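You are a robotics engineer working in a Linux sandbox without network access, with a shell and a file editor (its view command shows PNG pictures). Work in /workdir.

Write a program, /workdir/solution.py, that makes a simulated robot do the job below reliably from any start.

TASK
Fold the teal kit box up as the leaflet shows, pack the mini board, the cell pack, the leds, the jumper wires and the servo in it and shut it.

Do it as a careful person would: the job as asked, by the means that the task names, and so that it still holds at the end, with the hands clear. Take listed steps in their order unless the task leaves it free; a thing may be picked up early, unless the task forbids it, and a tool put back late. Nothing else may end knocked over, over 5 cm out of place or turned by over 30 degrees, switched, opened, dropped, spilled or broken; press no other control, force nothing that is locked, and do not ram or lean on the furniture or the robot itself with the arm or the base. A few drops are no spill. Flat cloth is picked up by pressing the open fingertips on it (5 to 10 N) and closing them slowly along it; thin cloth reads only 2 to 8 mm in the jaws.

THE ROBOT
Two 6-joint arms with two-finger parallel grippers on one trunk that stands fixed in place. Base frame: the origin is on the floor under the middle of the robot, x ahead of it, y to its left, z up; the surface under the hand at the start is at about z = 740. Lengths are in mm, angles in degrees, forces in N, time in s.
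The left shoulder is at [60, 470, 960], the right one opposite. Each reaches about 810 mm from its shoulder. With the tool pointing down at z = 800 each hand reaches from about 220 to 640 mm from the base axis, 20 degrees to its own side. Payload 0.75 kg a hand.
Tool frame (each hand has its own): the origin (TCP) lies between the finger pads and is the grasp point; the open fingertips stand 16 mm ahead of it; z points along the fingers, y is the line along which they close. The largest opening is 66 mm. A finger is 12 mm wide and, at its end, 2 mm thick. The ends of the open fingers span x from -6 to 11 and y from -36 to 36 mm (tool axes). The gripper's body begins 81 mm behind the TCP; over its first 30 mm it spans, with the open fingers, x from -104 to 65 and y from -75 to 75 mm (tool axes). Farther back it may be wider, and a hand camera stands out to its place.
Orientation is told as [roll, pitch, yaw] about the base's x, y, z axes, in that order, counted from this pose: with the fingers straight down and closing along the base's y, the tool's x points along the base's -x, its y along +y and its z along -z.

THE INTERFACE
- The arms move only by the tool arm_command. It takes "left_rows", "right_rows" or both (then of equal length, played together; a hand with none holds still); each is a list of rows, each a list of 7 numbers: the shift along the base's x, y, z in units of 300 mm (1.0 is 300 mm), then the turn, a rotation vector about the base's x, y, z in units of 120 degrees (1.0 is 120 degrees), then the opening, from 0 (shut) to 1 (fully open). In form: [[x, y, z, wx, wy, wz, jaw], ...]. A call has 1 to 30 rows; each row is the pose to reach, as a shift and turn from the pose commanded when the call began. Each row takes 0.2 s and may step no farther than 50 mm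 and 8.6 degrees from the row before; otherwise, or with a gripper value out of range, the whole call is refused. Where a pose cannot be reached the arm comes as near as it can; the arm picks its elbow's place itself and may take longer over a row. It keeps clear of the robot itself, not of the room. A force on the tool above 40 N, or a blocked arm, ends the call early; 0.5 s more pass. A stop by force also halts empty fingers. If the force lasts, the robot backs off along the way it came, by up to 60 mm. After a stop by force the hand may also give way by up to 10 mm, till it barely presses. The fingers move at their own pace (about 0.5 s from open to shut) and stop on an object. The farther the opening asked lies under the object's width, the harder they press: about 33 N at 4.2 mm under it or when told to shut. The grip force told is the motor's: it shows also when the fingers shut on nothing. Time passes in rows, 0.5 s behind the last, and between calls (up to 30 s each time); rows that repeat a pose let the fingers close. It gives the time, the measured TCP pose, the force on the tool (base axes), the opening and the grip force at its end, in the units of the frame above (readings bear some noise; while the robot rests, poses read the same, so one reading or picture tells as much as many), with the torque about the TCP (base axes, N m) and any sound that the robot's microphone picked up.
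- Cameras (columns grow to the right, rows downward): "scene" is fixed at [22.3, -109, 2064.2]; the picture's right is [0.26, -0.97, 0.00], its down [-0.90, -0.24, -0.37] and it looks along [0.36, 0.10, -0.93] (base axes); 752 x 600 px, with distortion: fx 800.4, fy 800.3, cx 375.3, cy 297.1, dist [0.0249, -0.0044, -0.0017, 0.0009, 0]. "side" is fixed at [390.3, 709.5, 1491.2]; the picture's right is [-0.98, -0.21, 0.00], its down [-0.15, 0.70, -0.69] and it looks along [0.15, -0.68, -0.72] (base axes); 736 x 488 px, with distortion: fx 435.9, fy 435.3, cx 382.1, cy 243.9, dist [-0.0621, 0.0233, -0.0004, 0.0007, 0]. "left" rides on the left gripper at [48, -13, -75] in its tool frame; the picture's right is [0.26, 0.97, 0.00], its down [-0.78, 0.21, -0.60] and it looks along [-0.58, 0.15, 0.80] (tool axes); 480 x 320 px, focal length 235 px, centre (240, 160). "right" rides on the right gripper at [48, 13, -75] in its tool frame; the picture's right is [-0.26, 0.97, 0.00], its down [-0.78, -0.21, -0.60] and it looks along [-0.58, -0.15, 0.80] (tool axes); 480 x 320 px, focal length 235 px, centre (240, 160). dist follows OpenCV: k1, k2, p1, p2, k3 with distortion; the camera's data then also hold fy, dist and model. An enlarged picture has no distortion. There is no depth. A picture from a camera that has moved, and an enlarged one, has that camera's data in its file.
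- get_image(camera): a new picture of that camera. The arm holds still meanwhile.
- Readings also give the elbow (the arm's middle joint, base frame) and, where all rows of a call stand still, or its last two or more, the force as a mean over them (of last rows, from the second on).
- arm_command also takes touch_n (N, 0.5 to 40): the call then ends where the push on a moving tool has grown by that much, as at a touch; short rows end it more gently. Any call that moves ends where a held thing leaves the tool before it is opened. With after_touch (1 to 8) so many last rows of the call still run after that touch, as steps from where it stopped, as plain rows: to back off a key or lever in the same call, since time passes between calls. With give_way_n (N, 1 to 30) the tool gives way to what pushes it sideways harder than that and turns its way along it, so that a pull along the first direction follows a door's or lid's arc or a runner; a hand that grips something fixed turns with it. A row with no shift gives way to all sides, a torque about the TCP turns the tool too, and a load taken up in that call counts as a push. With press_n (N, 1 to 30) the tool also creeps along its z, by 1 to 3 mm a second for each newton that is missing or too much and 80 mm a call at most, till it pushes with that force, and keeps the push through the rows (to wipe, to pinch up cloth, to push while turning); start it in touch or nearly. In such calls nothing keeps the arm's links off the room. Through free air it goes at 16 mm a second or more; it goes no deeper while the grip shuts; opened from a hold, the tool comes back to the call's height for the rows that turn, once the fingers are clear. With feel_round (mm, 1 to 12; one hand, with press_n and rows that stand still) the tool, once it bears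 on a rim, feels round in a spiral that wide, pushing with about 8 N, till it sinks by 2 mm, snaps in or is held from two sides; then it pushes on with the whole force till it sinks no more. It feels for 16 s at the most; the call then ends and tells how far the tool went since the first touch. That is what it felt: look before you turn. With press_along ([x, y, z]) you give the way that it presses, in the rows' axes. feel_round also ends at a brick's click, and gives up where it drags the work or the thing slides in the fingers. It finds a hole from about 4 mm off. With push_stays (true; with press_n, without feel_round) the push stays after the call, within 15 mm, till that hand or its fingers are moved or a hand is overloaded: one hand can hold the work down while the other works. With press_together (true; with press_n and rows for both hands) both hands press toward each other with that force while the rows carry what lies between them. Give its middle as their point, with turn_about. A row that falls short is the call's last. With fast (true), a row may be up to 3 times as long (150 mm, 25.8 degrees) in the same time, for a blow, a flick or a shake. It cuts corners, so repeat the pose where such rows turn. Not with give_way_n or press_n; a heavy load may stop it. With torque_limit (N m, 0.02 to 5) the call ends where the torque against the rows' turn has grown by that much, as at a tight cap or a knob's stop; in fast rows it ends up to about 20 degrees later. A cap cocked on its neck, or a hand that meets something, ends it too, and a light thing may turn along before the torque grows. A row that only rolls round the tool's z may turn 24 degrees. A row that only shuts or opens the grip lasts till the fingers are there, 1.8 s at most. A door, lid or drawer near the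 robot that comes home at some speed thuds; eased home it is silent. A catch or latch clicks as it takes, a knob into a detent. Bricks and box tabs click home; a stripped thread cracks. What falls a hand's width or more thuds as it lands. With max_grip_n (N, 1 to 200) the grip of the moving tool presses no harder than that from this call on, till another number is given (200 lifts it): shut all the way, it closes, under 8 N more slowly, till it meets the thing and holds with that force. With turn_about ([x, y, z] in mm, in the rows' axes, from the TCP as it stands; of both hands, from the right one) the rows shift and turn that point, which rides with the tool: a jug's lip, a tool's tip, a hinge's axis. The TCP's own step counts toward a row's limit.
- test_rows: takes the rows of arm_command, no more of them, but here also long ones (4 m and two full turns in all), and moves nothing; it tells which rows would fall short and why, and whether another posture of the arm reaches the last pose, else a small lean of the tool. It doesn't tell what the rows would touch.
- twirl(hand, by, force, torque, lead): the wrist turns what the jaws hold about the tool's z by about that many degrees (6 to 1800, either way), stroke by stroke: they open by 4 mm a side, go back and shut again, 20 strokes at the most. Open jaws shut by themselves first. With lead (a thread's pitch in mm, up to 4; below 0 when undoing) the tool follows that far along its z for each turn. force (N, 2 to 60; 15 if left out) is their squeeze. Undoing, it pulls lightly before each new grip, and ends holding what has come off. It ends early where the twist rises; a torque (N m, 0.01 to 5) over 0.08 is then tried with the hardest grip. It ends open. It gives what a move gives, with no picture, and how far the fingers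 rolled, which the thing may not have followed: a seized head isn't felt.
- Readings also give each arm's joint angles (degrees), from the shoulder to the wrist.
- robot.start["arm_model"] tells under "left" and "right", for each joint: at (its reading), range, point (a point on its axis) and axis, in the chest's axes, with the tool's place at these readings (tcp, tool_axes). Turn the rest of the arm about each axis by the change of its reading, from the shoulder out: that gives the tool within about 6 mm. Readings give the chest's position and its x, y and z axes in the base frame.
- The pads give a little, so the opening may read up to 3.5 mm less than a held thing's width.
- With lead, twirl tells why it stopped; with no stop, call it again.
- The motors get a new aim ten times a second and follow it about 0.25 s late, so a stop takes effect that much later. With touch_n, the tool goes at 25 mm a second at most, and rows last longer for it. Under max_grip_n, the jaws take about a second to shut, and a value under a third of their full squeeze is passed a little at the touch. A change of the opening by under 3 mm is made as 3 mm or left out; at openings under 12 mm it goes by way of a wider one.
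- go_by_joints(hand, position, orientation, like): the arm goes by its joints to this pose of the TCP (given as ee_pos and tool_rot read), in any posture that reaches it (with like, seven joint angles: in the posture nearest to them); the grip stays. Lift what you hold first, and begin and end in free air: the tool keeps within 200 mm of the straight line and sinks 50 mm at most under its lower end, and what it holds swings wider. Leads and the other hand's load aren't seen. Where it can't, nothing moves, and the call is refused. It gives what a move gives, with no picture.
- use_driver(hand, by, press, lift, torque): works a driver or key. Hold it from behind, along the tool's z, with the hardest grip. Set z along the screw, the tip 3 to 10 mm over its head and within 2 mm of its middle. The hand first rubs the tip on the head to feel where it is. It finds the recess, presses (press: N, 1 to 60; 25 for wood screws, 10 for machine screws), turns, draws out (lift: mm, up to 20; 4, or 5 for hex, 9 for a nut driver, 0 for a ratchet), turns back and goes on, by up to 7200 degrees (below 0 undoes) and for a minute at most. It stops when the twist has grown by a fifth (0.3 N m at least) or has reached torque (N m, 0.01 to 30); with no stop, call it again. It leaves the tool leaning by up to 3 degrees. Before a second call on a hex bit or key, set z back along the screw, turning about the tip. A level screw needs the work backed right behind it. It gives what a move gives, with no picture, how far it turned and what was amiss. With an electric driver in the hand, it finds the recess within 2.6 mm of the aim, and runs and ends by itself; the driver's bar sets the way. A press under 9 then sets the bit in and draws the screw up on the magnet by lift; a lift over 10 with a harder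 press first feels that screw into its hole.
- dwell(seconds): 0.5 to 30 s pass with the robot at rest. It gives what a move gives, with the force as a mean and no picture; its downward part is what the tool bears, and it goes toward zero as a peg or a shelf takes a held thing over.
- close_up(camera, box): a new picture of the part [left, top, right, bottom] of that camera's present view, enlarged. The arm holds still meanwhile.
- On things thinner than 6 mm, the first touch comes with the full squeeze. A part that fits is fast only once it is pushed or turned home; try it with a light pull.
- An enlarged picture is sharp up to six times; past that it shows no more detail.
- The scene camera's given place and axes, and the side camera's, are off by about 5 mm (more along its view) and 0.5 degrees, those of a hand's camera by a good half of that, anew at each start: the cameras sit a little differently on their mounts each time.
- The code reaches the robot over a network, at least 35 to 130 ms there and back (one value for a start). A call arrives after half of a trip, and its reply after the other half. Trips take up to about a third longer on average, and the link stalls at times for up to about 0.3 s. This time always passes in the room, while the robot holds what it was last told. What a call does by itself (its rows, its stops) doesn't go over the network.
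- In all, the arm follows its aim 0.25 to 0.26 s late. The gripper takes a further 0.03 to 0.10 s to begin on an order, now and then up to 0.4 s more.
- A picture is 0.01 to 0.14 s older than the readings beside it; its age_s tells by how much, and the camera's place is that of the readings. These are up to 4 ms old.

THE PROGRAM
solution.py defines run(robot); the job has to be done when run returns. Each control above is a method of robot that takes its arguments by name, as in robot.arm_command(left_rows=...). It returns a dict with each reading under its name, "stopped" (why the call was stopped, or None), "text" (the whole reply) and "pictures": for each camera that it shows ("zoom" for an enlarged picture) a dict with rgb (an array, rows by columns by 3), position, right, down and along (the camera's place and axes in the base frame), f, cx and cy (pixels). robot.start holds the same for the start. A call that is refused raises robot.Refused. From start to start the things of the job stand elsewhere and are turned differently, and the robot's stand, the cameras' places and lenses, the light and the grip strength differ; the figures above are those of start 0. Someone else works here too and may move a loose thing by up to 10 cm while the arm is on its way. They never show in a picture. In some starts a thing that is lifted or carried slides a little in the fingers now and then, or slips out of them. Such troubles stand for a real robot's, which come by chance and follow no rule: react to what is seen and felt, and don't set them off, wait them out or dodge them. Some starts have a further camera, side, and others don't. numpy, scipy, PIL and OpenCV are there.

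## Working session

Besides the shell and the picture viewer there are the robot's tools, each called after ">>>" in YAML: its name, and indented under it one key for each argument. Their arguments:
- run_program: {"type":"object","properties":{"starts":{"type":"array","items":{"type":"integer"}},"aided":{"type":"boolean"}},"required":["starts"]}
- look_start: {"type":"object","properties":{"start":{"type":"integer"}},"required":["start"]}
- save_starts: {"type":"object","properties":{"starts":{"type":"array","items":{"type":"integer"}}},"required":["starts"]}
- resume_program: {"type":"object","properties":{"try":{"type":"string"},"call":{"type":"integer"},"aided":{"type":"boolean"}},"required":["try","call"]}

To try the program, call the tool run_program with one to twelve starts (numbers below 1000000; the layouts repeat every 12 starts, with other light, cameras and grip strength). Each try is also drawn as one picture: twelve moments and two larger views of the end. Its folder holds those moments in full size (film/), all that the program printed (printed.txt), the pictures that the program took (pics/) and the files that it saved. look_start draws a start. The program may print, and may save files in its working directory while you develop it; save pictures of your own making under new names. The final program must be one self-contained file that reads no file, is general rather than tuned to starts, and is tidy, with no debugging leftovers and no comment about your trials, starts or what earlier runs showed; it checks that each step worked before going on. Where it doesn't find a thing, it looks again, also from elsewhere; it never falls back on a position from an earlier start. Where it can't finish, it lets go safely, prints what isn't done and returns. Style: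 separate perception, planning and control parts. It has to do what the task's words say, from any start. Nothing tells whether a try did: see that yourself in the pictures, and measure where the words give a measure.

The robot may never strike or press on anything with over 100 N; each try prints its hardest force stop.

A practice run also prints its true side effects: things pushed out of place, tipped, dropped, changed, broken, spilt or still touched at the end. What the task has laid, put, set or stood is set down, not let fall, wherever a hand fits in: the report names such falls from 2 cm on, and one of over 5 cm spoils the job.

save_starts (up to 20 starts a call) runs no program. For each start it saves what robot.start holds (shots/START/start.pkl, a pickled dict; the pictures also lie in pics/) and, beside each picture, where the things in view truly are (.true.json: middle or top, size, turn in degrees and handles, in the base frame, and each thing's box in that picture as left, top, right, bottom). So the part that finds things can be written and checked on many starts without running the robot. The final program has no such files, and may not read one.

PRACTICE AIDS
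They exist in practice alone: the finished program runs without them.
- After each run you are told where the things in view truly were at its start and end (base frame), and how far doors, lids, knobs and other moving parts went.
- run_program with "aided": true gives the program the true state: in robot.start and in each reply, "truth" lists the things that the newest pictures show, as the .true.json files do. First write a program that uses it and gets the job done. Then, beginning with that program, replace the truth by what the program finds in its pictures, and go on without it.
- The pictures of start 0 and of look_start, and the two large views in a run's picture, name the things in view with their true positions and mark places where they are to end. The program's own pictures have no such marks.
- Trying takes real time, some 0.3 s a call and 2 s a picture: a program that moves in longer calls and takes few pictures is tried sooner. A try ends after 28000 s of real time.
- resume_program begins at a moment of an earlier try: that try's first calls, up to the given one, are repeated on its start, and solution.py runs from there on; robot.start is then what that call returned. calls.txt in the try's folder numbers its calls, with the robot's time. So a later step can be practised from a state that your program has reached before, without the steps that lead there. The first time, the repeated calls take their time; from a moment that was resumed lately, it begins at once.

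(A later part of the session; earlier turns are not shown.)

```bash
cd /workdir && sed -n 850,1300p solution.py
```

```text
            if name not in seen or any(seen[name].is_near(p, 30, 181) for p in known):
                seen[name] = most_central(known + [p for p in seen.values() if p.name == name])
        self.packets = seen
        self.table = Table(whole, [*self.box.hulls().values(), *(p.points() for p in self.packets.values())])

    def packet_near(self, packet):
        """Look for a packet with the right hand's camera, and else with the scene camera around its last place."""
        seen = (find_packets(self.rig.hand_view("right")[0]).get(packet.name)
                or find_packets(self.view([packet.origin], 150)).get(packet.name))
        if seen and packet.name in self.packed:
            self.packed[packet.name].append((seen, self.box))
        return seen


# ======================================================================== planning

# Where the box has to lie for each part of the work, so that both arms reach it: x, y, turn.
TRAY_STATIONS = {"near wall": (425, 15, 0), "far wall": (385, 12, 3), "front": (385, 10, 1)}
LID_STATIONS = {"near wing": (395, -135, 0), "lid": (395, -135, 0)}
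# Where a finger takes up a flap that may lie by the table's edge: u, v.
FOOTHOLDS = {"near wall": (-149.5, -58), "near wing": (-136.8, 218)}
# The closing direction, in the box's frame, that turns each hand's camera away from the work.
ACROSS = {"left": 0, "right": 180}
# What the wings and the tuck leave free of the box's floor: u from, u to, v from, v to.
FLOOR_ROOM = np.array([-83, 83, -65, 76.5])
# Ways to grip a packet: toward which of its ends (0 is the middle) and by how many degrees askew.
SQUARE_GRIPS = [(0, 0)]
END_GRIPS = list(itertools.product((-1, 1), (0, -10, 10, -20, 20, -30, 30)))
# The platform that carries the arms, with the room that the robot keeps from it.
PLATFORM_FRONT, PLATFORM_TOP = 203.0, 878.0


def lean(frame, u, v, closing):
    """Tool axes with the hand leaning so many degrees toward +u and +v, closing along an azimuth."""
    return tool_axes(-frame.dir(np.tan(np.radians(u)), np.tan(np.radians(v)), 1),
                     frame.dir(cos(closing), sin(closing), 0))


def low_corner(R):
    """How far the lowest corner of a fingertip lies under its middle."""
    return 5 * abs(R[2, 0]) + 2 * abs(R[2, 1])


def least_lean(arm, axes, points, start=0, spare=10):
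    """The first of axes(start), axes(start + 2), ... with which the arm reaches all the points."""
    for angle in range(start, 60, 2):
        if all(arm.can_reach(p, axes(angle), spare) for p in points):
            return axes(angle)
    raise Trouble(f"the {arm.name} hand cannot reach {np.round(points[0])}")


def plan_press(arm, box, spot, tilt, height):
    """How to come down on a spot (u, v, z) of the box: as tilt says, else nearer, leaning more or rolled a little.

    Gives the spot and the tool's axes.
    """
    to_u, to_v, closing = tilt
    changes = itertools.product((0, 10, 20, 30), range(0, 30, 2), (0, -10, 10, -20, 20))
    for nearer, more, roll in sorted(changes, key=lambda c: c[0] + 2 * c[1] + abs(c[2])):
        R, (u, v, z) = lean(box, to_u, to_v + np.copysign(more, to_v), closing + roll), spot - nearer * X
        over, close, on = arm.nearest(box.at(u, v, height), R), box.at(u, v, z + 20), box.at(u, v, z)
        if arm.can_reach(close, R, 10) and arm.follow([Aim(over, R, 0, 0), Aim(close), Aim(on)]) is not None:
            return np.array([u, v, z]), R
    raise Trouble(f"the {arm.name} hand cannot reach {np.round(box.at(spot))}")


@functools.cache
def hand_shape(jaw):
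    """Points on the outside of the fingers and of the gripper's body, in tool axes from the fingertips."""
    points = []
    for back in np.arange(0, 91, 6.0):
        wide = min(back / 62, 1)
        points += itertools.product(np.linspace(-5 - 17 * wide, 5 + 22 * wide, 5),
                                    np.array([-1, 1]) * (jaw / 2 + 2 + min(0.4 * back, 23)), [-back])
    for x0, x1, y, back in ((-20, 20, 73, 90), (40, 60, 22, 82), (-112, -20, 25, 105)):
        points += itertools.product(np.arange(x0, x1 + 1, 10), np.arange(-y, y + 1, 10), [-back, -back - 30])
    return np.array(points)


def spares_platform(arm, tip, R):
    """Whether the hand at this pose is clear of the robot's own platform."""
    p, R = arm.model.chain.forward(arm.model.joints(tip, R)[0])
    x, _, z = (p + TIP * R[:, 2] + hand_shape(OPENING) @ R.T).T
    return ((x > PLATFORM_FRONT) | (z > PLATFORM_TOP)).all()


def can_work_at(arm, tip, R, spare=8.0):
    return arm.can_reach(tip, R, spare) and spares_platform(arm, tip, R)


def height_map(table, box, packets):
    """How high things stand on each cell of the table."""
    grid = np.where(table.tall, 250, np.where(table.other, 20, 0)).astype(np.float32)
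    for points in [*box.hulls().values(), *(p.points() for p in packets)]:
        grid = np.maximum(grid, Plan.covered([points]) * (points[:, 2].max() - TABLE))
    return grid


def is_clear(heights, tip, R, jaw):
    """Whether the hand touches nothing at this pose and on its way there from behind."""
    points = tip + hand_shape(jaw) @ R.T
    points = np.vstack([points - back * R[:, 2] for back in (0, 20, 40)])
    return (points[:, 2] - TABLE - Plan.read(heights, points)).min() > 0.5


def swept(box, path):
    """The cells that the box passes over on its way through these frames."""
    frames = [a.toward(b, share) for a, b in zip(path, path[1:]) for share in np.linspace(0, 1, 12)]
    return Plan.covered(h for frame in frames for h in box.put(frame).hulls().values())


def has_foothold(table, frame, station):
    """Whether the finger that takes up the flap comes down well on the table or well off it."""
    if station not in FOOTHOLDS:
        return True
    edge = frame.at(*FOOTHOLDS[station], 0)
    return Plan.read(table.inside, edge) > 18 or Plan.read(table.outside, edge) > 6


def plan_stations(table, box, offset):
    """The stations, shifted as far as the table's edge and other things on the table require."""
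    def place(stations, right):
        placed = {}
        for name, (x, y, yaw) in stations.items():
            x -= right / 2 * (name == "far wall")       # so that the left hand still reaches across
            frames = [Frame(*(offset + [x + dx, y - right]), yaw) for dx in sorted(range(-8, 31, 2), key=abs)]
            placed[name] = max(frames, key=lambda f: all(has_foothold(table, f.moved(d, 0), name) for d in (-5, 5)))
        return placed

    room = Plan.distance(table.other)
    options = [place(TRAY_STATIONS, right) for right in range(0, 53, 4)]
    return max(options, key=lambda s: min(room[swept(box, list(s.values()))].min(), 11)) | place(LID_STATIONS, 0)


def plan_drag(table, box, goal):
    """Frames through which to drag the box to a goal: at once, or first back from things beside the lid."""
    crowding = np.maximum(0, 12 - Plan.distance(table.other)) ** 2
    paths = [[goal]] + [[box.moved(0, -back), goal] for back in (20, 40, 60, 80)]
    paths += [[Frame(box.origin[0], goal.origin[1], box.yaw), goal]]
    costs = [crowding[swept(box, [box] + path)].sum() + 20 * n for n, path in enumerate(paths)]
    return paths[int(np.argmin(costs))]


def work_zone(box, path, stations, station):
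    """The cells that the box and the fingers will need on a path to a station, and from there on."""
    def patch(frame, u, v0, v1):
        return frame.at(np.array(list(itertools.product((-u, u), (v0, v1), [0]))))

    patches = [patch(stations[name], *size) for name in LID_STATIONS for size in ((98, -88, 300), (108, -98, 90))]
    if station in TRAY_STATIONS:
        path = path + [stations["far wall"], stations["front"]]
        patches += [patch(stations["front"], 200, -150, 300), patch(stations["front"], 25, -235, 0)]
    return Plan.distance(swept(box, [box, *path]) | Plan.covered(patches)) < 12


class Grasp:
    """How to take a packet: the tool's axes, the fingertips' place, the width between them and the opening.

    The jaws turn the packet by skew degrees as they shut on it.
    """

    def __init__(self, tip, R, width, jaw, skew=0):
        self.tip, self.R, self.width, self.jaw, self.skew = tip, R, width, jaw, skew

    def carried(self, start, goal, level):
        """The same grasp once the packet has gone from one frame to another, at a height over the table."""
        return Grasp(goal.at(start.local(self.tip)) + level * Z, about_z(goal.yaw - start.yaw - self.skew) @ self.R,
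                     self.width, self.width + 7)


def grasps(arm, packet, heights, level, grips=SQUARE_GRIPS):
    """The grasps that the arm reaches and has room for, the most upright first."""
    found = []
    for (end, skew), axis, flip in itertools.product(grips, (1, 0), (1, -1)):
        closing, width = flip * about_z(skew) @ packet.R[:, axis], packet.size[axis]
        spot = packet.origin + end * (packet.size[1 - axis] / 2 - 11) * packet.R[:, 1 - axis]
        span = width / cos(skew) + 12 * sin(abs(skew))
        for tilt in sorted(range(-60, 61, 6), key=abs) if span < 56 else []:
            R = turn(closing * tilt) @ tool_axes(-Z, closing)
            tip = spot + (level + max(5, packet.size[2] - 14) + low_corner(R)) * Z + 4 * R[:, 2] * [1, 1, 0]
            if can_work_at(arm, tip, R) and can_work_at(arm, tip + 30 * Z, R):
                jaws = [j for j in (min(OPENING, span + 24), span + 12) if is_clear(heights, tip, R, j)]
                if jaws:
                    cost = abs(tilt) + 9 * (axis == 0) + 5 * (jaws[0] < span + 14) + 2 * abs(skew)
                    found.append((cost, Grasp(tip, R, width, jaws[0], skew)))
                    break
    return [grasp for _, grasp in sorted(found, key=lambda f: f[0])]


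def free_spots(arm, packet, table, heights, zone):
    """Frames on the table outside the zone where the packet has room; the near, roomy and easily reached first."""
    room = np.min([Plan.distance(heights > 0), Plan.distance(zone) + 16 * ~zone, table.inside + 10 * table.top,
                   Plan.distance(table.tall) - 50], 0)
    places = Plan.POINTS[::2, ::2].reshape(-1, 3)
    reach = np.linalg.norm((places - arm.model.chain.shoulder)[:, :2], axis=1)
    usable = (reach > 290) & (reach < 640) & (places[:, 0] > 285) & (Plan.read(room, places) > 20)
    places, beyond, found = places[usable], np.maximum(reach[usable] - 555, 0), []
    for yaw in (90, 0):
        footprint = packet.put(Frame(0, 0, yaw)).footprint() - TABLE * Z
        least = Plan.read(room, places[:, None] + footprint).min(1)
        cost = np.linalg.norm(places - packet.origin, axis=1) - 10 * np.minimum(least, 24) + 300 * (least < 17)
        found += [(c, Frame(*p[:2], yaw)) for c, p in zip((cost + 20 * beyond)[least > 10], places[least > 10])]
    return [(frame, 0.0) for _, frame in sorted(found, key=lambda f: f[0])[:900:5]]


def slots(box, packet, heights):
    """Places in the box (frame, height): the packet's own slot, else the lowest and nearest with room."""
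    slot, found = PACKETS[packet.name].slot, []
    for du, dv, yaw in itertools.product(range(-99, 100, 3), range(-90, 91, 3), (90, 0)):
        frame = box.moved(*(slot + [du, dv]), yaw)
        if is_stowed(box, packet.put(frame), 3):
            level = Plan.read(heights, packet.put(frame).footprint(1)).max()
            borne = np.mean(Plan.read(heights, packet.put(frame).footprint()) > level - 2.5) > 0.75
            if borne and level + packet.size[2] < WALL_TOP - 10:
                found.append((level * 20 + np.hypot(du, dv) + 30 * (yaw == 0), frame, level))
    return [(frame, level) for _, frame, level in sorted(found, key=lambda f: f[0])[:400]]


def is_stowed(box, packet, margin=0.0):
    """Whether the packet lies in the box, clear of where the wings and the tuck come down."""
    u, v, _ = box.local(packet.points()).T
    return ((np.array([u.min(), u.max(), v.min(), v.max()]) - FLOOR_ROOM) * [1, -1, 1, -1] >= margin).all()


def viewing_place(arm, tip, R, height):
    """Where the open hand stands, this much higher than a pose at a packet, so that its camera sees the packet."""
    return arm.nearest(tip + 14 * R[:, 0] * [1, 1, 0] + height * R[:, 2] / R[2, 2], R)


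def viewing_height(packet, heights):
    return 37 + Plan.read(heights, packet.footprint(40)).max().clip(18, WALL_TOP)


def plan_transfer(arm, packet, level, goals, heights, grips):
    """A grasp, the same grasp at a goal, that goal (the first that works) and the place to look from. Else None."""
    takes = grasps(arm, packet, heights, level, grips)[:8]
    for (frame, goal_level), take, half_turn in itertools.product(goals, takes, (0, 180)):
        goal = frame.moved(0, 0, half_turn)
        put = take.carried(packet, goal, goal_level - level)
        if (abs(wrap(goal.yaw - packet.yaw)) < 135 and can_work_at(arm, put.tip, put.R)
                and is_clear(heights, put.tip + 2 * Z, put.R, put.width - 2)):
            above = viewing_place(arm, take.tip, take.R, viewing_height(packet, heights))
            way = [Aim(above, take.R, 0, 0), Aim(take.tip), *carrying_path(take, put, heights), Aim(put.tip)]
            if arm.follow(way + [Aim(put.tip - 62 * put.R[:, 2])]) is not None:
                return take, put, goal, above
    return None


def plan_slide(arm, packet, level, table, heights):
    """How to slide a packet toward more room and easier reach.

    Gives the fingertip's place, its step, the tool's axes and the place to look from.
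    """
    room = np.minimum(Plan.distance(heights > CARD + 1), table.inside + 5)
    easy = arm.model.chain.shoulder + [340, 180, 0]

    def worth(step):
        nearer = np.linalg.norm((packet.origin - easy)[:2]) - np.linalg.norm((packet.origin + step - easy)[:2])
        blocked = any(Plan.read(room, packet.footprint(-4) + step * share).min() == 0 for share in (0.5, 1))
        return min(Plan.read(room, packet.footprint() + step).min(), 30) + 0.5 * nearer - 200 * blocked

    steps = [about_z(a) @ X * length for a in range(0, 360, 20) for length in (25, 60)]
    near_end = min(packet.footprint(-7), key=lambda p: np.linalg.norm(p - easy))
    for step, spot in itertools.product(sorted(steps, key=worth, reverse=True)[:6], (packet.origin, near_end)):
        for tilt, toward, roll in itertools.product(range(0, 61, 10), range(0, 360, 45), (90, -90, 0, 180)):
            R = tool_axes(-Z * cos(tilt) - about_z(toward) @ X * sin(tilt), about_z(toward + roll) @ X)
            top = spot + (level + packet.size[2] + low_corner(R)) * Z
            if all(can_work_at(arm, p, R) and is_clear(heights, p, R, 0) for p in (top, top + step)):
                above = viewing_place(arm, top, R, viewing_height(packet, heights) - 10)
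                if arm.follow([Aim(above, R, 0, 0), Aim(top - 25 * R[:, 2]), Aim(top), Aim(top + step)]) is not None:
                    return top, step, R, above
    raise Trouble(f"the {packet.name} is out of reach")


def carrying_path(take, put, heights):
    """Way points from one grasp to above another that keep the packet low, but clear of all on the way."""
    shares = np.linspace(0, 1, 3 + int(np.linalg.norm(put.tip - take.tip) / 30))
    path = [Aim(take.tip, take.R, 0, 0).toward(Aim(put.tip, put.R, 0, 0), share) for share in shares]
    under = cv2.dilate(np.minimum(heights, WALL_TOP), cv2.getStructuringElement(cv2.MORPH_ELLIPSE, (41, 41)))
    for aim in path:
        aim.tip[2] = TABLE + 22 + Plan.read(under, aim.tip)
    return path


# ======================================================================== control

DEAD_BAND = np.array([0.29, 0.68, 0.47, 0.2, 0.15, 0.3])      # joint friction, degrees
STIFFNESS = np.array([85, 200, 180, 45, 150, 10.0])           # N m per radian
SAG = np.array([[0, 0, 0], [1.0, 0.3, 0.5], [0, 0.3, 0.9], [0, 0, 0], [0, 0, 0], [0, 0, 0]])
JOINT_ROOM = 4.0                                              # degrees that plans keep from the joints' limits
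ROW_TIME = 0.2
PARKING = {"left": np.array([300, 560, 1000.0]), "right": np.array([300, -540, 1000.0])}


class Aim:
    """A way point: fingertips' middle, tool axes, opening (mm) and the force to exert (N).

    What is left out stays as it was.
    """

    def __init__(self, tip=None, R=None, jaw=None, force=None):
        self.tip = None if tip is None else np.asarray(tip, float)
        self.R = R
        self.jaw = jaw
        self.force = None if force is None else np.zeros(3) + force

    def after(self, last):
        return Aim(*(getattr(last, k) if getattr(self, k) is None else getattr(self, k)
                     for k in ("tip", "R", "jaw", "force")))

    def toward(self, other, share):
        return Aim(self.tip + share * (other.tip - self.tip),
                   turn(share * rotvec(other.R @ self.R.T)) @ self.R,
                   self.jaw + share * (other.jaw - self.jaw),
                   self.force + share * (other.force - self.force))


class Arm:
    """One arm: its latest readings, what is wanted of it and what it was last told."""

    def __init__(self, name, reading):
        self.name = name
        self.model = ArmModel(name)
        self.read(reading)
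        self.drag = np.zeros(6)
        self.margin = JOINT_ROOM
        self.told = self.model.chain.forward(self.q)
        self.aim = Aim(jaw=OPENING, force=0)
        self.adopt()

    def read(self, reading):
        self.q = np.delete(reading[self.name + "_joint angles"], 2)
        self.width = reading[self.name + "_width"]
        self.force = np.array(reading[self.name + "_ft_force"])
        self.read_pose = np.array(reading[self.name + "_ee_pos"]), from_rpy(reading[self.name + "_tool_rot"])

    @property
    def tip(self):
        return self.model.tip(self.q)[0]

    @property
    def R(self):
        return self.model.tip(self.q)[1]

    def adopt(self):
        """Take the place where the hand has got to as the one wanted."""
        self.aim = Aim(self.tip, self.R).after(self.aim)
        self.wanted = self.q.copy()

    @contextlib.contextmanager
    def stretching(self):
        """Let plans go nearer to the joints' limits than usual."""
        self.margin = JOINT_ROOM / 2.5
        try:
            yield
        finally:
            self.margin = JOINT_ROOM

    def can_reach(self, tip, R, spare=8.0):
        q, left = self.model.joints(tip, R)
        return left > spare and joint_margin(q) > self.margin and abs(q[4]) > 6

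    def nearest(self, tip, R):
        """The nearest point toward the shoulder that the hand can get to."""
        for _ in range(30):
            if self.model.joints(tip, R)[1] > 8:
                break
            tip = tip + 8 * unit((self.model.chain.shoulder - tip + HAND_LENGTH * R[:, 2]) * [1, 1, 0])
        return tip

    def eased(self, tip, R):
        """A way point at this pose, turned as little as keeps the wrist's joints well inside their ranges."""
        q = self.model.joints(tip, R, self.wanted)[0]
        return Aim(tip, self.model.tip(np.clip(q, JOINT_MIN + 10, JOINT_MAX - 10))[1] if joint_margin(q) < 10 else R)

    def follow(self, aims, near=None):
        """The joints after going straight through these way points; None if the wrist would have to turn over."""
        last, q = aims[0], self.model.joints(aims[0].tip, aims[0].R, near)[0]
        for aim in aims[1:]:
            aim = aim.after(last)
            for share in np.linspace(0.1, 1, 10):
                step = last.toward(aim, share)
                new, spare = self.model.joints(step.tip, step.R, q)
                if spare < 3 or joint_margin(new) < 0.75 * self.margin or abs(new[4]) < 8 or np.abs(new - q).max() > 40:
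                    return None
                q = new
            last = aim
        return q

    def setpoint(self, q, drag, force):
        """The pose to command so that the soft joints come to q, moving against friction."""
        J, levers = self.model.chain.statics(q)
        lead = DEAD_BAND * drag - SAG @ levers + np.degrees(J.T @ force / STIFFNESS)
        return self.model.chain.forward(q + lead)

    def rows(self, aims):
        """For each aim: the pose to command, the aim itself, its joints and their direction of travel."""
        rows, q, drag = [], self.wanted, self.drag
        for aim in aims:
            new, spare = self.model.joints(aim.tip, aim.R, q)
            if spare < 1 or joint_margin(new) < 1:
                raise Trouble(f"the {self.name} hand cannot reach {np.round(aim.tip)}")
            drag, q = np.clip(drag + (new - q) / 0.1, -1, 1), new
            rows.append((self.setpoint(q, drag, aim.force), aim, q, drag))
        return rows


class Rig:
    """The robot's controls, in true coordinates."""

    def __init__(self, robot):
        self.robot = robot
        self.arms = {h: Arm(h, robot.start) for h in HANDS}
        self.left, self.right = self.arms["left"], self.arms["right"]
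        self.clicks = 0

    def call(self, control, **arguments):
        try:
            reply = getattr(self.robot, control)(**arguments)
        except self.robot.Refused as refusal:
            raise Trouble(f"{control} was refused: {refusal}") from None
        if "left_ee_pos" in reply:
            for arm in self.arms.values():
                arm.read(reply)
        self.clicks += str(reply.get("heard")).count("click")
        return reply

    def bulk(self):
        """Balls (middle, radius) that hold both arms."""
        balls = []
        for arm in self.arms.values():
            elbow, wrist, R, _ = arm.model.chain.links(arm.q)
            for a, b in ((arm.model.chain.shoulder, elbow), (elbow, wrist)):
                balls += [(a + (b - a) * share, 85) for share in np.linspace(0, 1, 6)]
            balls += [(arm.tip - back * R[:, 2], radius) for back, radius in ((30, 70), (120, 140))]
        return balls

    def hand_view(self, hand):
        """A picture by a hand's camera, with the joints and the camera's given mount."""
        arm = self.arms[hand]
        view = View(self.call("get_image", camera=hand)["pictures"][hand])
        p, R = arm.read_pose
        mount = (view.place - p) @ R, R.T @ view.axes
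        view.place, view.axes = arm.model.camera(arm.q, mount)
        return view, arm.q.copy(), mount

    def _halted(self, hands):
        """After a stop, the commanded pose is the one from which the arm sags to where it is."""
        for arm in (self.arms[h] for h in hands):
            arm.told = arm.setpoint(arm.q, np.zeros(6), np.zeros(3))
            arm.aim = Aim(force=0).after(arm.aim)
```

```bash
cd /workdir && sed -n 1300,1750p solution.py
```

```text
            arm.aim = Aim(force=0).after(arm.aim)
            arm.adopt()

    def jump(self, hand, tip, R, near=None):
        """Go by the joints through free air; this also makes the commanded pose known."""
        arm = self.arms[hand]
        q, _ = arm.model.joints(tip, R, near)
        pose = arm.model.chain.forward(q)
        reply = self.call("go_by_joints", hand=hand, position=pose[0].tolist(), orientation=to_rpy(pose[1]).tolist(),
                          like=np.insert(q, 2, 0).tolist())
        if reply["stopped"]:
            self._halted([hand])
            raise Trouble(reply["stopped"])
        arm.told, arm.drag, arm.aim = pose, np.zeros(6), Aim(force=0).after(arm.aim)
        arm.adopt()

    def move(self, speed=130.0, spin=35.0, hold=0, **paths):
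        """Lead one or both hands through way points, given as left=... and right=..., in step."""
        paths = {h: p if isinstance(p, list) else [p] for h, p in paths.items()}
        fine = {h: [] for h in paths}
        last = {h: self.arms[h].aim for h in paths}
        for i in range(max(map(len, paths.values()))):
            goal = {h: p[min(i, len(p) - 1)].after(last[h]) for h, p in paths.items()}
            need = max(max(np.linalg.norm(goal[h].tip - last[h].tip) / speed,
                           np.linalg.norm(rotvec(goal[h].R @ last[h].R.T)) / spin,
                           np.linalg.norm(goal[h].force - last[h].force) / 20) for h in paths)
            n = max(1, int(np.ceil(need / ROW_TIME - 1e-6)))
            for h in paths:
                fine[h] += [last[h].toward(goal[h], k / n) for k in range(1, n + 1)]
            last = goal
        rows = {h: self.arms[h].rows(fine[h] + fine[h][-1:] * hold) for h in paths}
        while any(rows.values()):
            rows = self._within_limits(rows)
            done = self._send({h: r[:30] for h, r in rows.items()})
            rows = {h: r[done:] for h, r in rows.items()}

    def _within_limits(self, rows):
        """Split rows that step farther than the interface allows."""
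        out = {h: [] for h in rows}
        before = {h: self.arms[h].told for h in rows}
        for step in zip(*rows.values()):
            shifts = {h: (r[0][0] - before[h][0], rotvec(r[0][1] @ before[h][1].T)) for h, r in zip(rows, step)}
            n = 1 + int(max(max(np.linalg.norm(d) / 47, np.linalg.norm(w) / 8.3) for d, w in shifts.values()))
            for h, row in zip(rows, step):
                (p, R), (d, w) = before[h], shifts[h]
                out[h] += [((p + d * k / n, turn(w * k / n) @ R),) + row[1:] for k in range(1, n + 1)]
                before[h] = row[0]
        return out

    def _send(self, rows):
        """Play rows; gives how many of them were done."""
        arguments = {}
        for h, part in rows.items():
            p0, R0 = self.arms[h].told
            arguments[h + "_rows"] = [
                np.r_[(p - p0) / 300, rotvec(R @ R0.T) / 120, np.clip(aim.jaw / OPENING, 0, 1)].tolist()
                for (p, R), aim, _, _ in part]
        reply = self.call("arm_command", **arguments)
        stopped = reply["stopped"] or ""
        row = re.search(r"row (\d+)", stopped)
        done = min(int(row[1]) if row else 30, len(next(iter(rows.values()))))
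        for h, part in rows.items():
            arm = self.arms[h]
            arm.told, arm.aim, arm.wanted, arm.drag = part[done - 1]
        if "left the tool" in stopped:       # also comes when a fold gives way between the fingers
            for arm in (self.arms[h] for h in rows):
                arm.told = arm.setpoint(arm.q, np.zeros(6), np.zeros(3))
            return max(done - 1, 1)
        if stopped or "out of reach" in reply["text"]:
            self._halted(rows)
            raise Trouble(stopped or "a pose was out of reach")
        return done

    def rise(self, hand, height):
        """Stop pushing and go up to at least this height over the table."""
        arm = self.arms[hand]
        if arm.aim.force.any():
            arm.adopt()
            self.move(**{hand: Aim(force=0)})
        if arm.aim.tip[2] < TABLE + height - 5:
            self.move(**{hand: arm.eased(arm.nearest(np.r_[arm.aim.tip[:2], TABLE + height], arm.aim.R), arm.aim.R)})

    def back_off(self, hand, distance):
        """Stop pushing and draw the fingers back along themselves."""
        arm = self.arms[hand]
        arm.adopt()
        self.move(**{hand: [Aim(force=0), Aim(arm.tip - distance * arm.R[:, 2])]})

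    def travel(self, hand, tip, R, jaw, height, near=None):
        """Go up to a height, across, and down to a pose, in the usual posture or else the one near given joints."""
        arm = self.arms[hand]
        self.rise(hand, height)
        over = Aim(arm.nearest(np.r_[tip[:2], max(tip[2], TABLE + height)], R), R, jaw)
        posture, reached = arm.model.joints(over.tip, R, near)[0], arm.follow([arm.aim, over], arm.wanted)
        if reached is None or np.abs(reached - posture).max() > 1:
            self.rise(hand, 170)
            self.jump(hand, arm.nearest(np.r_[tip[:2], max(over.tip[2], TABLE + 190)], R), R, posture)
        self.move(speed=200, spin=40, **{hand: [over, Aim(tip)]})

    def park(self, *hands):
        """Take hands up and aside, out of the scene camera's way."""
        for hand in hands:
            if np.linalg.norm(self.arms[hand].tip - PARKING[hand]) > 40:
                self.rise(hand, 170)
                self.jump(hand, PARKING[hand], DOWN)


# ======================================================================== folding

PUSHES = ((9.5, 11), (8, 9.5))      # newtons on a flap's edge, in a first and in a second attempt


class Folder:
    """The hand movements that fold and shut the box. One hand holds it down while the other works."""

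    def __init__(self, rig, eyes):
        self.rig, self.eyes = rig, eyes

    @property
    def box(self):
        return self.eyes.box

    def expect(self, folds):
        self.eyes.box = self.box.folded(folds)

    def press(self, hand, u, v, tilt, force, height, level=0.0, look=True):
        """Set the shut fingertips on the card and press. tilt: the lean toward u and v, and the closing azimuth."""
        arm = self.rig.arms[hand]
        (u, v, _), R = plan_press(arm, self.box, np.array([u, v, level]), tilt, height)
        self.rig.travel(hand, arm.nearest(self.box.at(u, v, height), R), R, 0, height)
        if look:
            self.eyes.see_unmoved()
        spot = self.box.at(u, v, level + low_corner(R))
        self.rig.move(**{hand: Aim(spot + 14 * Z)})
        self.rig.move(speed=30, **{hand: [Aim(spot + 1.5 * Z), Aim(force=-force * Z)]})

    def hold(self, *where, **how):
        """Press the box down, and make sure that it has stayed in its place."""
        self.press(*where, **how)
        self.eyes.see_unmoved()

    def work(self, hand, aims, speed=90, weight=16):
        """Move one hand, while the other, which holds the box, takes up its push."""
        aims = [Aim(force=0).after(aim) if aim.force is None else aim for aim in aims]
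        counter = [Aim(force=aim.force * [-0.7, -0.7, 0] - weight * Z) for aim in aims]
        self.rig.move(speed=speed, **{hand: aims, OTHER[hand]: counter})

    def profile(self, v, z, tilt, jaw, push=0.0, lift=0.0, finger=1, forward=0.0):
        """An aim in the box's middle plane, for the finger on the +v (1) or the -v (-1) side.

        The hand leans toward +v by tilt, and exerts push along +v and lift upward.
        """
        R = lean(self.box, forward, tilt, 90)
        return Aim(self.box.at(0, v, z) - finger * R[:, 1] * jaw / 2, R, jaw, self.box.dir(0, push, lift))

    # ---------------------------------------------------------------- moving the box

    def touch(self, hand, path=()):
        """Press lightly on the hand's own end of the blank; gives the joints and the fingertips' true height."""
        box, arm = self.box, self.rig.arms[hand]
        if hand == "left":
            self.press(hand, 0, 200, (-6, 12, 90), 7, 100)
        else:       # in the middle of a flat panel, since a fingertip sticks in a crease
            tilt, bends = (-6, -18, 45), {-174: max(box["front wall"], box["wall top"]), -111: box["front wall"]}
            v = next((v for v, bend in bends.items() if bend < 12
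                      and all(spares_platform(arm, f.at(0, v, 4), lean(f, *tilt)) for f in (box, *path))), 0)
            self.press(hand, 0, v, tilt, 7, 100)
        return arm.q.copy(), TABLE + CARD + low_corner(arm.R) + 0.5

    def drag(self, path):
        """Slide the blank through some frames under the fingertips of both hands."""
        rig = self.rig
        for hand in HANDS:
            self.touch(hand, path)
        self.eyes.see_unmoved()
        for frame in path + path[-1:] * 2:
            if self.box.is_near(frame, 4, 1.5):
                continue
            goals = {h: frame.at(self.box.local(arm.tip)) for h, arm in rig.arms.items()}
            turned = frame.R @ self.box.R.T
            for arm in rig.arms.values():
                arm.adopt()
            rig.move(speed=60, **{h: [Aim(force=unit(goals[h] - arm.tip + 1e-6) * 4.5 - 7 * Z),
                                      arm.eased(goals[h], turned @ arm.R)] for h, arm in rig.arms.items()})
            for _ in range(2):
                short = {h: (goals[h] - arm.tip) * [1, 1, 0] for h, arm in rig.arms.items()}
                if max(map(np.linalg.norm, short.values())) > 2:
                    rig.move(speed=60, **{h: Aim(arm.aim.tip + 1.2 * short[h]) for h, arm in rig.arms.items()})
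            self.eyes.box = self.box.put(frame)
            self.eyes.look()
        for arm in rig.arms.values():
            arm.adopt()
        rig.move(**{h: [Aim(force=0), Aim(arm.tip + 90 * Z)] for h, arm in rig.arms.items()})

    def tow(self, path):
        """Slide the finished tray through some frames by its front wall."""
        rig, arm = self.rig, self.rig.right
        grip = np.array([0, -78, 44])
        R = least_lean(arm, lambda a: lean(self.box, -a, 0, 90), [f.at(grip) for f in [self.box] + path], 6, 20)
        rig.travel("right", self.box.at(grip) - 50 * R[:, 2], R, 40, 110)
        self.eyes.see_unmoved()
        start = self.box
        rig.move(speed=60, hold=3, right=[Aim(start.at(grip)), Aim(jaw=0, force=-Z)])
        rig.move(speed=60, hold=2, right=[Aim(f.at(grip), f.R @ start.R.T @ R) for f in path])
        self.eyes.box = start.put(path[-1])
        rig.move(hold=2, right=Aim(jaw=36, force=0))
        rig.back_off("right", 50)

    # ---------------------------------------------------------------- flaps

    def lift_edge(self, hand, edge, inward, width, R, push, peak, stiffness):
        """Raise a flap that lies flat: one fingertip pushes on its edge and takes it up by friction.

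        The flap then keeps a slant, so that a finger gets under it. Gives whether the finger kept its hold.
        """
        rig, arm = self.rig, self.rig.arms[hand]
        to_middle = R[:, 1] * np.sign(R[:, 1] @ inward) * OPENING / 2 + low_corner(R) * Z
        outside, down = edge - 7 * inward + to_middle, Z
        rig.travel(hand, outside + 10 * Z, R, OPENING, 80)
        rig.move(speed=30, **{hand: Aim(outside - Z, force=-2 * Z)})
        if Plan.read(self.eyes.table.inside, edge) < 8 or (arm.tip - outside)[2] < -4:      # over the table's edge
            down, level = 0 * Z, outside[2] - 3
            rig.move(speed=30, **{hand: Aim(outside - 3 * Z, force=0)})
        else:
            level = arm.tip[2] - 1.5
        rig.move(speed=30, **{hand: Aim(np.r_[outside[:2], level] + 7 * inward, force=5 * inward - down)})
        arm.adopt()
        rig.move(**{hand: Aim(force=push * inward - down), OTHER[hand]: Aim(force=-0.7 * push * inward - 18 * Z)})
        start, path = arm.tip, []
        for a in np.linspace(0, peak, 11)[1:]:
            along, normal = inward * cos(a) - Z * sin(a), inward * sin(a) + Z * cos(a)
            path.append(Aim(start + width * (inward - along), force=push * along + min(a, 20) * stiffness * normal))
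        rig.move(**{hand: path})
        held = (arm.tip - arm.aim.tip) @ inward < 12 and (arm.tip - arm.aim.tip) @ along < 4.5
        height = max(20, 0.8 * (arm.tip - to_middle - edge)[2])
        rig.move(**{hand: [Aim(arm.aim.tip - 8 * inward, force=0), Aim(edge - 5 * inward + height * Z + to_middle)],
                    OTHER[hand]: Aim(force=-14 * Z)})
        return held

    def fold_over(self, hand, hinge, inward, width, R, top, forces, firm=0):
        """Take a slanting flap over to the angle top, far past upright, since it springs back by half.

        It goes there with rising forces, and is then pressed until the hand feels at least the force firm.
        """
        rig, arm = self.rig, self.rig.arms[hand]
        y, lift = R[:, 1] * np.sign(R[:, 1] @ inward), low_corner(R) * Z

        def aim(a, force):
            inset, jaw = np.interp(a, [16, 90, 120], [13, 15, 10]), np.interp(a, [50, 100, 140], [66, 40, 30])
            if a <= 90:
                point = hinge - inward * (1.5 + width * cos(a)) + Z * (width * sin(a) - inset)
                push = inward + 0.3 * cos(a) * Z
            else:
                push = inward * sin(a) + Z * cos(a)
                point = hinge + (width - inset) * (Z * sin(a) - inward * cos(a)) - 1.5 * push
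            return Aim(point + y * jaw / 2 + lift, jaw=jaw, force=force * push)

        def felt():
            p = arm.tip - y * arm.aim.jaw / 2 - lift - hinge
            return np.degrees(np.arctan2(p[2], -p @ inward) + np.arcsin(1.5 / np.hypot(p[2], p @ inward)))

        outside = hinge - inward * (width + 6) + y * OPENING / 2 + lift
        rig.move(**{hand: [Aim(outside + 28 * Z, R), Aim(outside), Aim(outside + 6 * inward, force=3 * inward)]})
        self.work(hand, [aim(a, max(3.5, 0.044 * a + 0.8)) for a in np.linspace(16, 138, 14)], 130, 14)
        angle, before = 138, 0
        with contextlib.suppress(Trouble):      # a stop by force means that the flap lies on the card
            for force in forces:
                if felt() > top - 6 or top - 12 < felt() < before + 1 or np.linalg.norm(arm.force) > 33:
                    break
                angle, before = min(max(felt(), 128) + 10, top), felt()
                self.work(hand, [aim(angle, force)], 130, 14)
            for _ in range(4):
                if np.linalg.norm(arm.force) < firm:
                    angle += 3
                    self.work(hand, [aim(angle, np.linalg.norm(arm.aim.force) + 1.5)], 130, 14)
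        self.work(hand, [aim(a, max(0, (a - 90) * 0.1)) for a in np.linspace(angle - 10, 80, 8)], 130, 14)
        rig.rise(hand, 85)

    def fold_wall(self, s, attempt):
        """Fold up a side wall: s is -1 for the near one and 1 for the far one."""
        hand, name = "left" if s > 0 else "right", f"{SIDE[s]} wall"
        arm, holder, outward = self.rig.arms[hand], OTHER[hand], 5 if s > 0 else 11

        def axes(more):
            return lambda a: lean(self.box, (outward + more) * s, a * s, ACROSS[hand])

        flat = self.box[name] < 25
        if flat:
            self.hold(holder, -32 * s, 46 * s, (0, -32 * s, -90 * s), 18, 85)
            box = self.box
            R = least_lean(arm, axes(0), [box.at(124 * s, 58 * s, 0), box.at(112 * s, 58 * s, 35)])
            for push in PUSHES[attempt % 2]:
                if self.lift_edge(hand, box.at(149.5 * s, 58 * s, 0), box.dir(-s, 0, 0), 58, R, push, 40, 0.27):
                    break
            self.expect({name: 16, **{f"{SIDE[s]} {end} ear": 0 for end in END.values()}})
        self.hold(holder, -50 * s, -32 * s, (-6 * s, -22 * s, ACROSS[hand]), 16, 30 if flat else 85, look=not flat)
        box = self.box
        R = least_lean(arm, axes(2), [box.at(u * s, 45 * s, z) for u, z in ((124, 0), (124, 40), (40, 45))], 16)
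        if not flat:
            self.rig.travel(hand, box.at(124 * s, 45 * s, 75), R, OPENING, 100)
        self.fold_over(hand, box.at(WALL_U * s, 45 * s, 1.5), box.dir(-s, 0, 0), 58, R, 163,
                       (11, 14, 17, 20, 23, 26), 30.5 + min(attempt, 3))
        self.expect({name: 87, **{f"{SIDE[s]} {end} ear": -38 for end in END.values()}})

    def fold_wing(self, s, attempt):
        """Fold up a wing of the lid with the left hand."""
        name, arm, outward = f"{SIDE[s]} wing", self.rig.left, 6 if s > 0 else 9

        def axes(more):
            return lambda a: lean(self.box, (outward + more) * s, a, 180)

        self.hold("right", -45 * s, 206, (0, -35, 180 + 90 * s), 18, 85)
        box = self.box
        if box[name] < 25:
            R = least_lean(arm, axes(0), [box.at(112 * s, 218, 0), box.at(100 * s, 218, 35)])
            for push in PUSHES[attempt % 2]:
                if self.lift_edge("left", box.at(136.8 * s, 218, 0), box.dir(-s, 0, 0), FLAP_WIDTH, R, push, 44, 0.27):
                    break
        R = least_lean(arm, axes(2), [box.at(u * s, 218, z) for u, z in ((112, 0), (112, 40), (40, 45))], 16, 6)
        if box[name] >= 25:
            self.rig.travel("left", box.at(112 * s, 245, 65), R, OPENING, 100)
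        self.fold_over("left", box.at(LID_U * s, 245, 1.5), box.dir(-s, 0, 0), FLAP_WIDTH, R,
                       175, (6, 7, 8, 10, 12, 15), 13.5 + min(attempt, 3))
        self.expect({name: 88})

    def fold_ear(self, s, f):
        """Turn an ear in: s tells the side, f the end (-1 front, 1 back)."""
        hand, name = "left" if f > 0 else "right", f"{SIDE[s]} {END[f]} ear"
        rig, arm = self.rig, self.rig.arms[hand]
        self.hold(OTHER[hand], 0, -40 * f, (0, -24 * f, ACROSS[hand]), 16, 100)
        box, slant = self.box, cos(self.box[f"{SIDE[s]} wall"])
        extremes = ((110, 125, 10), (110, 125, 70), (20, 55, 10), (95, 40, 28), (90, 45, 70))
        R = least_lean(arm, lambda a: lean(box, 0, a * f, ACROSS[hand]),
                       [box.at(s * u, f * v, z) for u, v, z in extremes], 20)
        y = R[:, 1] * np.sign(R[:, 1] @ box.dir(s, 0, 0))

        def aim(a, radius, z, gap, jaw, finger, force=0.0):
            """The outer (1) or inner (-1) finger, a gap behind the ear that stands at the angle a."""
            along, normal = box.dir(-s * sin(a), f * cos(a), 0), box.dir(-s * cos(a), -f * sin(a), 0)
            point = box.at(s * (WALL_U + z * slant), f * EAR_V, z) + radius * along - gap * normal
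            return Aim(point - finger * y * (jaw / 2 + 1), R, jaw, force * normal)

        above = aim(42, 42, 28, 16, OPENING, -1).tip - 42 * R[:, 2]
        if box[name] < 35:
            rig.travel(hand, aim(0, 34, 12, 52, OPENING, 1).tip, R, OPENING, 70)
            rig.move(speed=80, **{hand: [
                *(aim(a, 46, 12, np.interp(a, [0, 90], [0, 8]), np.interp(a, [60, 100], [66, 20]), 1, 2 + 0.012 * a)
                  for a in range(-30, 106, 15)),
                *(aim(a, 46, 12, 10, 20, 1) for a in (90, 70, 50)),
                Aim(aim(50, 46, 12, 14, 20, 1).tip - 58 * R[:, 2]), Aim(above, jaw=OPENING)]})
        else:
            rig.travel(hand, above, R, OPENING, 80)
        rig.move(speed=80, **{hand: [Aim(above + 42 * R[:, 2])] + [aim(a, 42, 28, 9, OPENING, -1, 0.06 * (a - 56))
                                                                   for a in range(60, 121, 15)]})

        def beside_wall(gap, dv=0, dz=0):
            return box.at(s * (WALL_U + 28 * slant - gap), f * (EAR_V - 34 + dv), 28 + dz)

        rig.move(speed=40, hold=2, **{hand: [Aim(beside_wall(10), jaw=44, force=0), Aim(beside_wall(4), jaw=12)]})
        rig.move(speed=80, **{hand: [Aim(beside_wall(16), jaw=56), Aim(beside_wall(16, 20, 46)),
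                                     Aim(beside_wall(12, 70, 50))]})
        self.expect({name: 88})

    # ---------------------------------------------------------------- the front wall

    def front(self, v, z, tilt, jaw, push=0.0, lift=0.0):
        """An aim for the right hand's outer finger at the front wall; the hand leans outward by tilt."""
        return self.profile(v, z, -tilt, jaw, push, lift, -1, -14 * np.clip(1 - tilt / 35, 0, 1))

    def crease_wall_top(self, attempt):
        """Bend the inner wall up on the wall's top, while the front wall is held flat."""
        self.hold("left", 0, -103, (0, 38, 180), 16, 130)
        box = self.box
        for push in PUSHES[attempt % 2]:
            if self.lift_edge("right", box.at(0, -INNER_END, 0), box.dir(0, 1, 0), 60, lean(box, 0, -12, 90),
                              push - 0.5, 58, 0.2):
                break
        path = [(-222, 40, 35, 0), (-212, 4.5, 35, 0), (-196, 4.5, 35, 0, 3)]
        for a in range(15, 121, 15):
            draw = min(a / 15 - 1, 3)       # drawing the flap outward makes the lower of its two creases give
            path.append((-142 - 47 * cos(a) - 2 * sin(a), 4 + 47 * sin(a) - 2 * cos(a), 35, 0,
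                         3 * sin(a) - draw * cos(a), 3 * cos(a) + draw * sin(a)))
        self.work("right", [self.front(*p) for p in path + [(-150, 70, 35, 0), (-195, 85, 45, 0)]], weight=20)
        self.rig.back_off("left", 70)
        self.expect({"wall top": 50})

    def square_walls(self, sides, attempt):
        """Nudge side walls upright, so that the inner wall goes down between them."""
        self.hold("left", 0, 42, (0, 24, 180), 16, 100)
        box = self.box
        R = lean(box, -10, -20, 180)
        for s in sides:
            def beside(gap, dv=0, dz=0):
                return box.at(s * (WALL_U - OPENING / 2 + gap), -35 + dv, 44 + dz)

            wide = 14 + WALL_WIDTH * cos(box[f"{SIDE[s]} wall"])
            self.rig.travel("right", beside(wide, -10, 45), R, OPENING, 100)
            self.rig.move(right=Aim(beside(wide)))
            self.rig.move(speed=40, right=Aim(beside(-2), force=box.dir(-(2 + min(attempt, 2)) * s, 0, 0)))
            self.rig.move(right=[Aim(beside(14), force=0), Aim(beside(14, -10, 56))])
            self.expect({f"{SIDE[s]} wall": 88})

    def fold_front(self, attempt):
        """Raise the front wall, roll the inner wall over the ears, and press its tabs into their slots."""
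        def on_wall(a, radius):
            return -WALL_V - radius * cos(a) - 2.5 * sin(a), 1.5 + radius * sin(a) - 2.5 * cos(a)

        def astride(inner, outer, *force):
            dv, dz = np.subtract(inner, outer)
            return self.front(*outer, np.degrees(np.arctan2(dz, dv)), np.hypot(dv, dz), *force)

        self.hold("left", 0, 42, (0, 24, 180), 16, 100)
        start = self.front(-205, 50, 55, 66)
        self.rig.travel("right", start.tip, start.R, OPENING, 130)
        if self.box["front wall"] < 80:
            self.rig.clicks = 0
        if self.box["wall top"] + self.box["inner wall"] < 75:
            path = [(-185, 14, 55, 66), (-165, 6, 55, 66), (-138, 6, 55, 66, 3)]
            path += [(*on_wall(a, 57), 55, 66, 3, 2 * cos(a)) for a in (10, 20, 30)]
            path += [(*on_wall(a, 55), 94 - a, 66, 4 * sin(a), 2 * cos(a)) for a in (45, 60, 75, 88)]
            path += [(*on_wall(75, 57), 12, 66), (-112, 112, 12, 66), (-165, 125, 30, 30)]
            self.work("right", [self.front(*p) for p in path])
            self.expect({"front wall": 45, "wall top": 50})
            self.work("right", [astride((-150, 130), (-180, 105)), astride((-150, 90), (-180, 62)),
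                                astride((-123, 87), (-160, 52), 2)])
            for step in (((-93, 93), (-133, 53), 2, -1), ((-69, 91), (-109, 51), 2, -1)):
                self.work("right", [astride(*step)])
        else:       # the inner wall is bent over already, so only the front wall is there to push on
            self.work("right", [self.front(-160, 18, 60, 66)]
                      + [self.front(*on_wall(a, 40), 58, 66, 3 * sin(a), 2 * cos(a)) for a in (25, 45, 60, 75)])
        for step in (((-46, 83), (-84, 42), 4, -1), ((-38, 66), (-82, 40), 4, -3), ((-37, 52), (-82, 36), 3, -4),
                     ((-41, 38), (-82, 30), 2, -4), ((-52, 24), (-82, 22), 2, -3)):
            self.work("right", [astride(*step)])
        self.expect({"front wall": 90, "wall top": 90, "inner wall": 90})
        home = any(self.pinch_inner_wall(roll) for roll in (8, 8, 10, 12, 14))
        self.work("right", [self.front(-88, 22, 0, 24), self.front(-88, 85, 0, 24)])
        if not home:
            raise Trouble("the inner wall does not get to its slots")
        for u in (0, -45, 45):
            if self.rig.clicks < 2 or u == 0:
                self.press_wall_top(u, 16 + 3 * min(attempt, 2))

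    def pinch_inner_wall(self, roll):
        """Pinch the inner wall against the front wall, and give whether it lies close.

        Rolling the hand lifts the tabs over the floor; the last stroke draws them down into their slots.
        """
        for pinch in ([(-80, 21, 3 - roll, 26, 4)] * 2, [(-79, 21, 3 - roll, 12, 4), (-79, 21, 3 - roll, 7, 4)],
                      [(-79, 21, 0, 7, 6)], [(-79, 21, roll - 3, 7, 8)], [(-79, 21, roll, 7, 8)],
                      [(-81, 22, 3, 5, 4), (-81, 22, -2, 5, 4)], [(-86, 22, 0, 22), (-86, 19, 0, 22)],
                      [(-81, 19, 0, 6)] * 3, [(-81, 17, -3, 6, 2, -3), (-81, 14, -6, 6, 4, -5)]):
```

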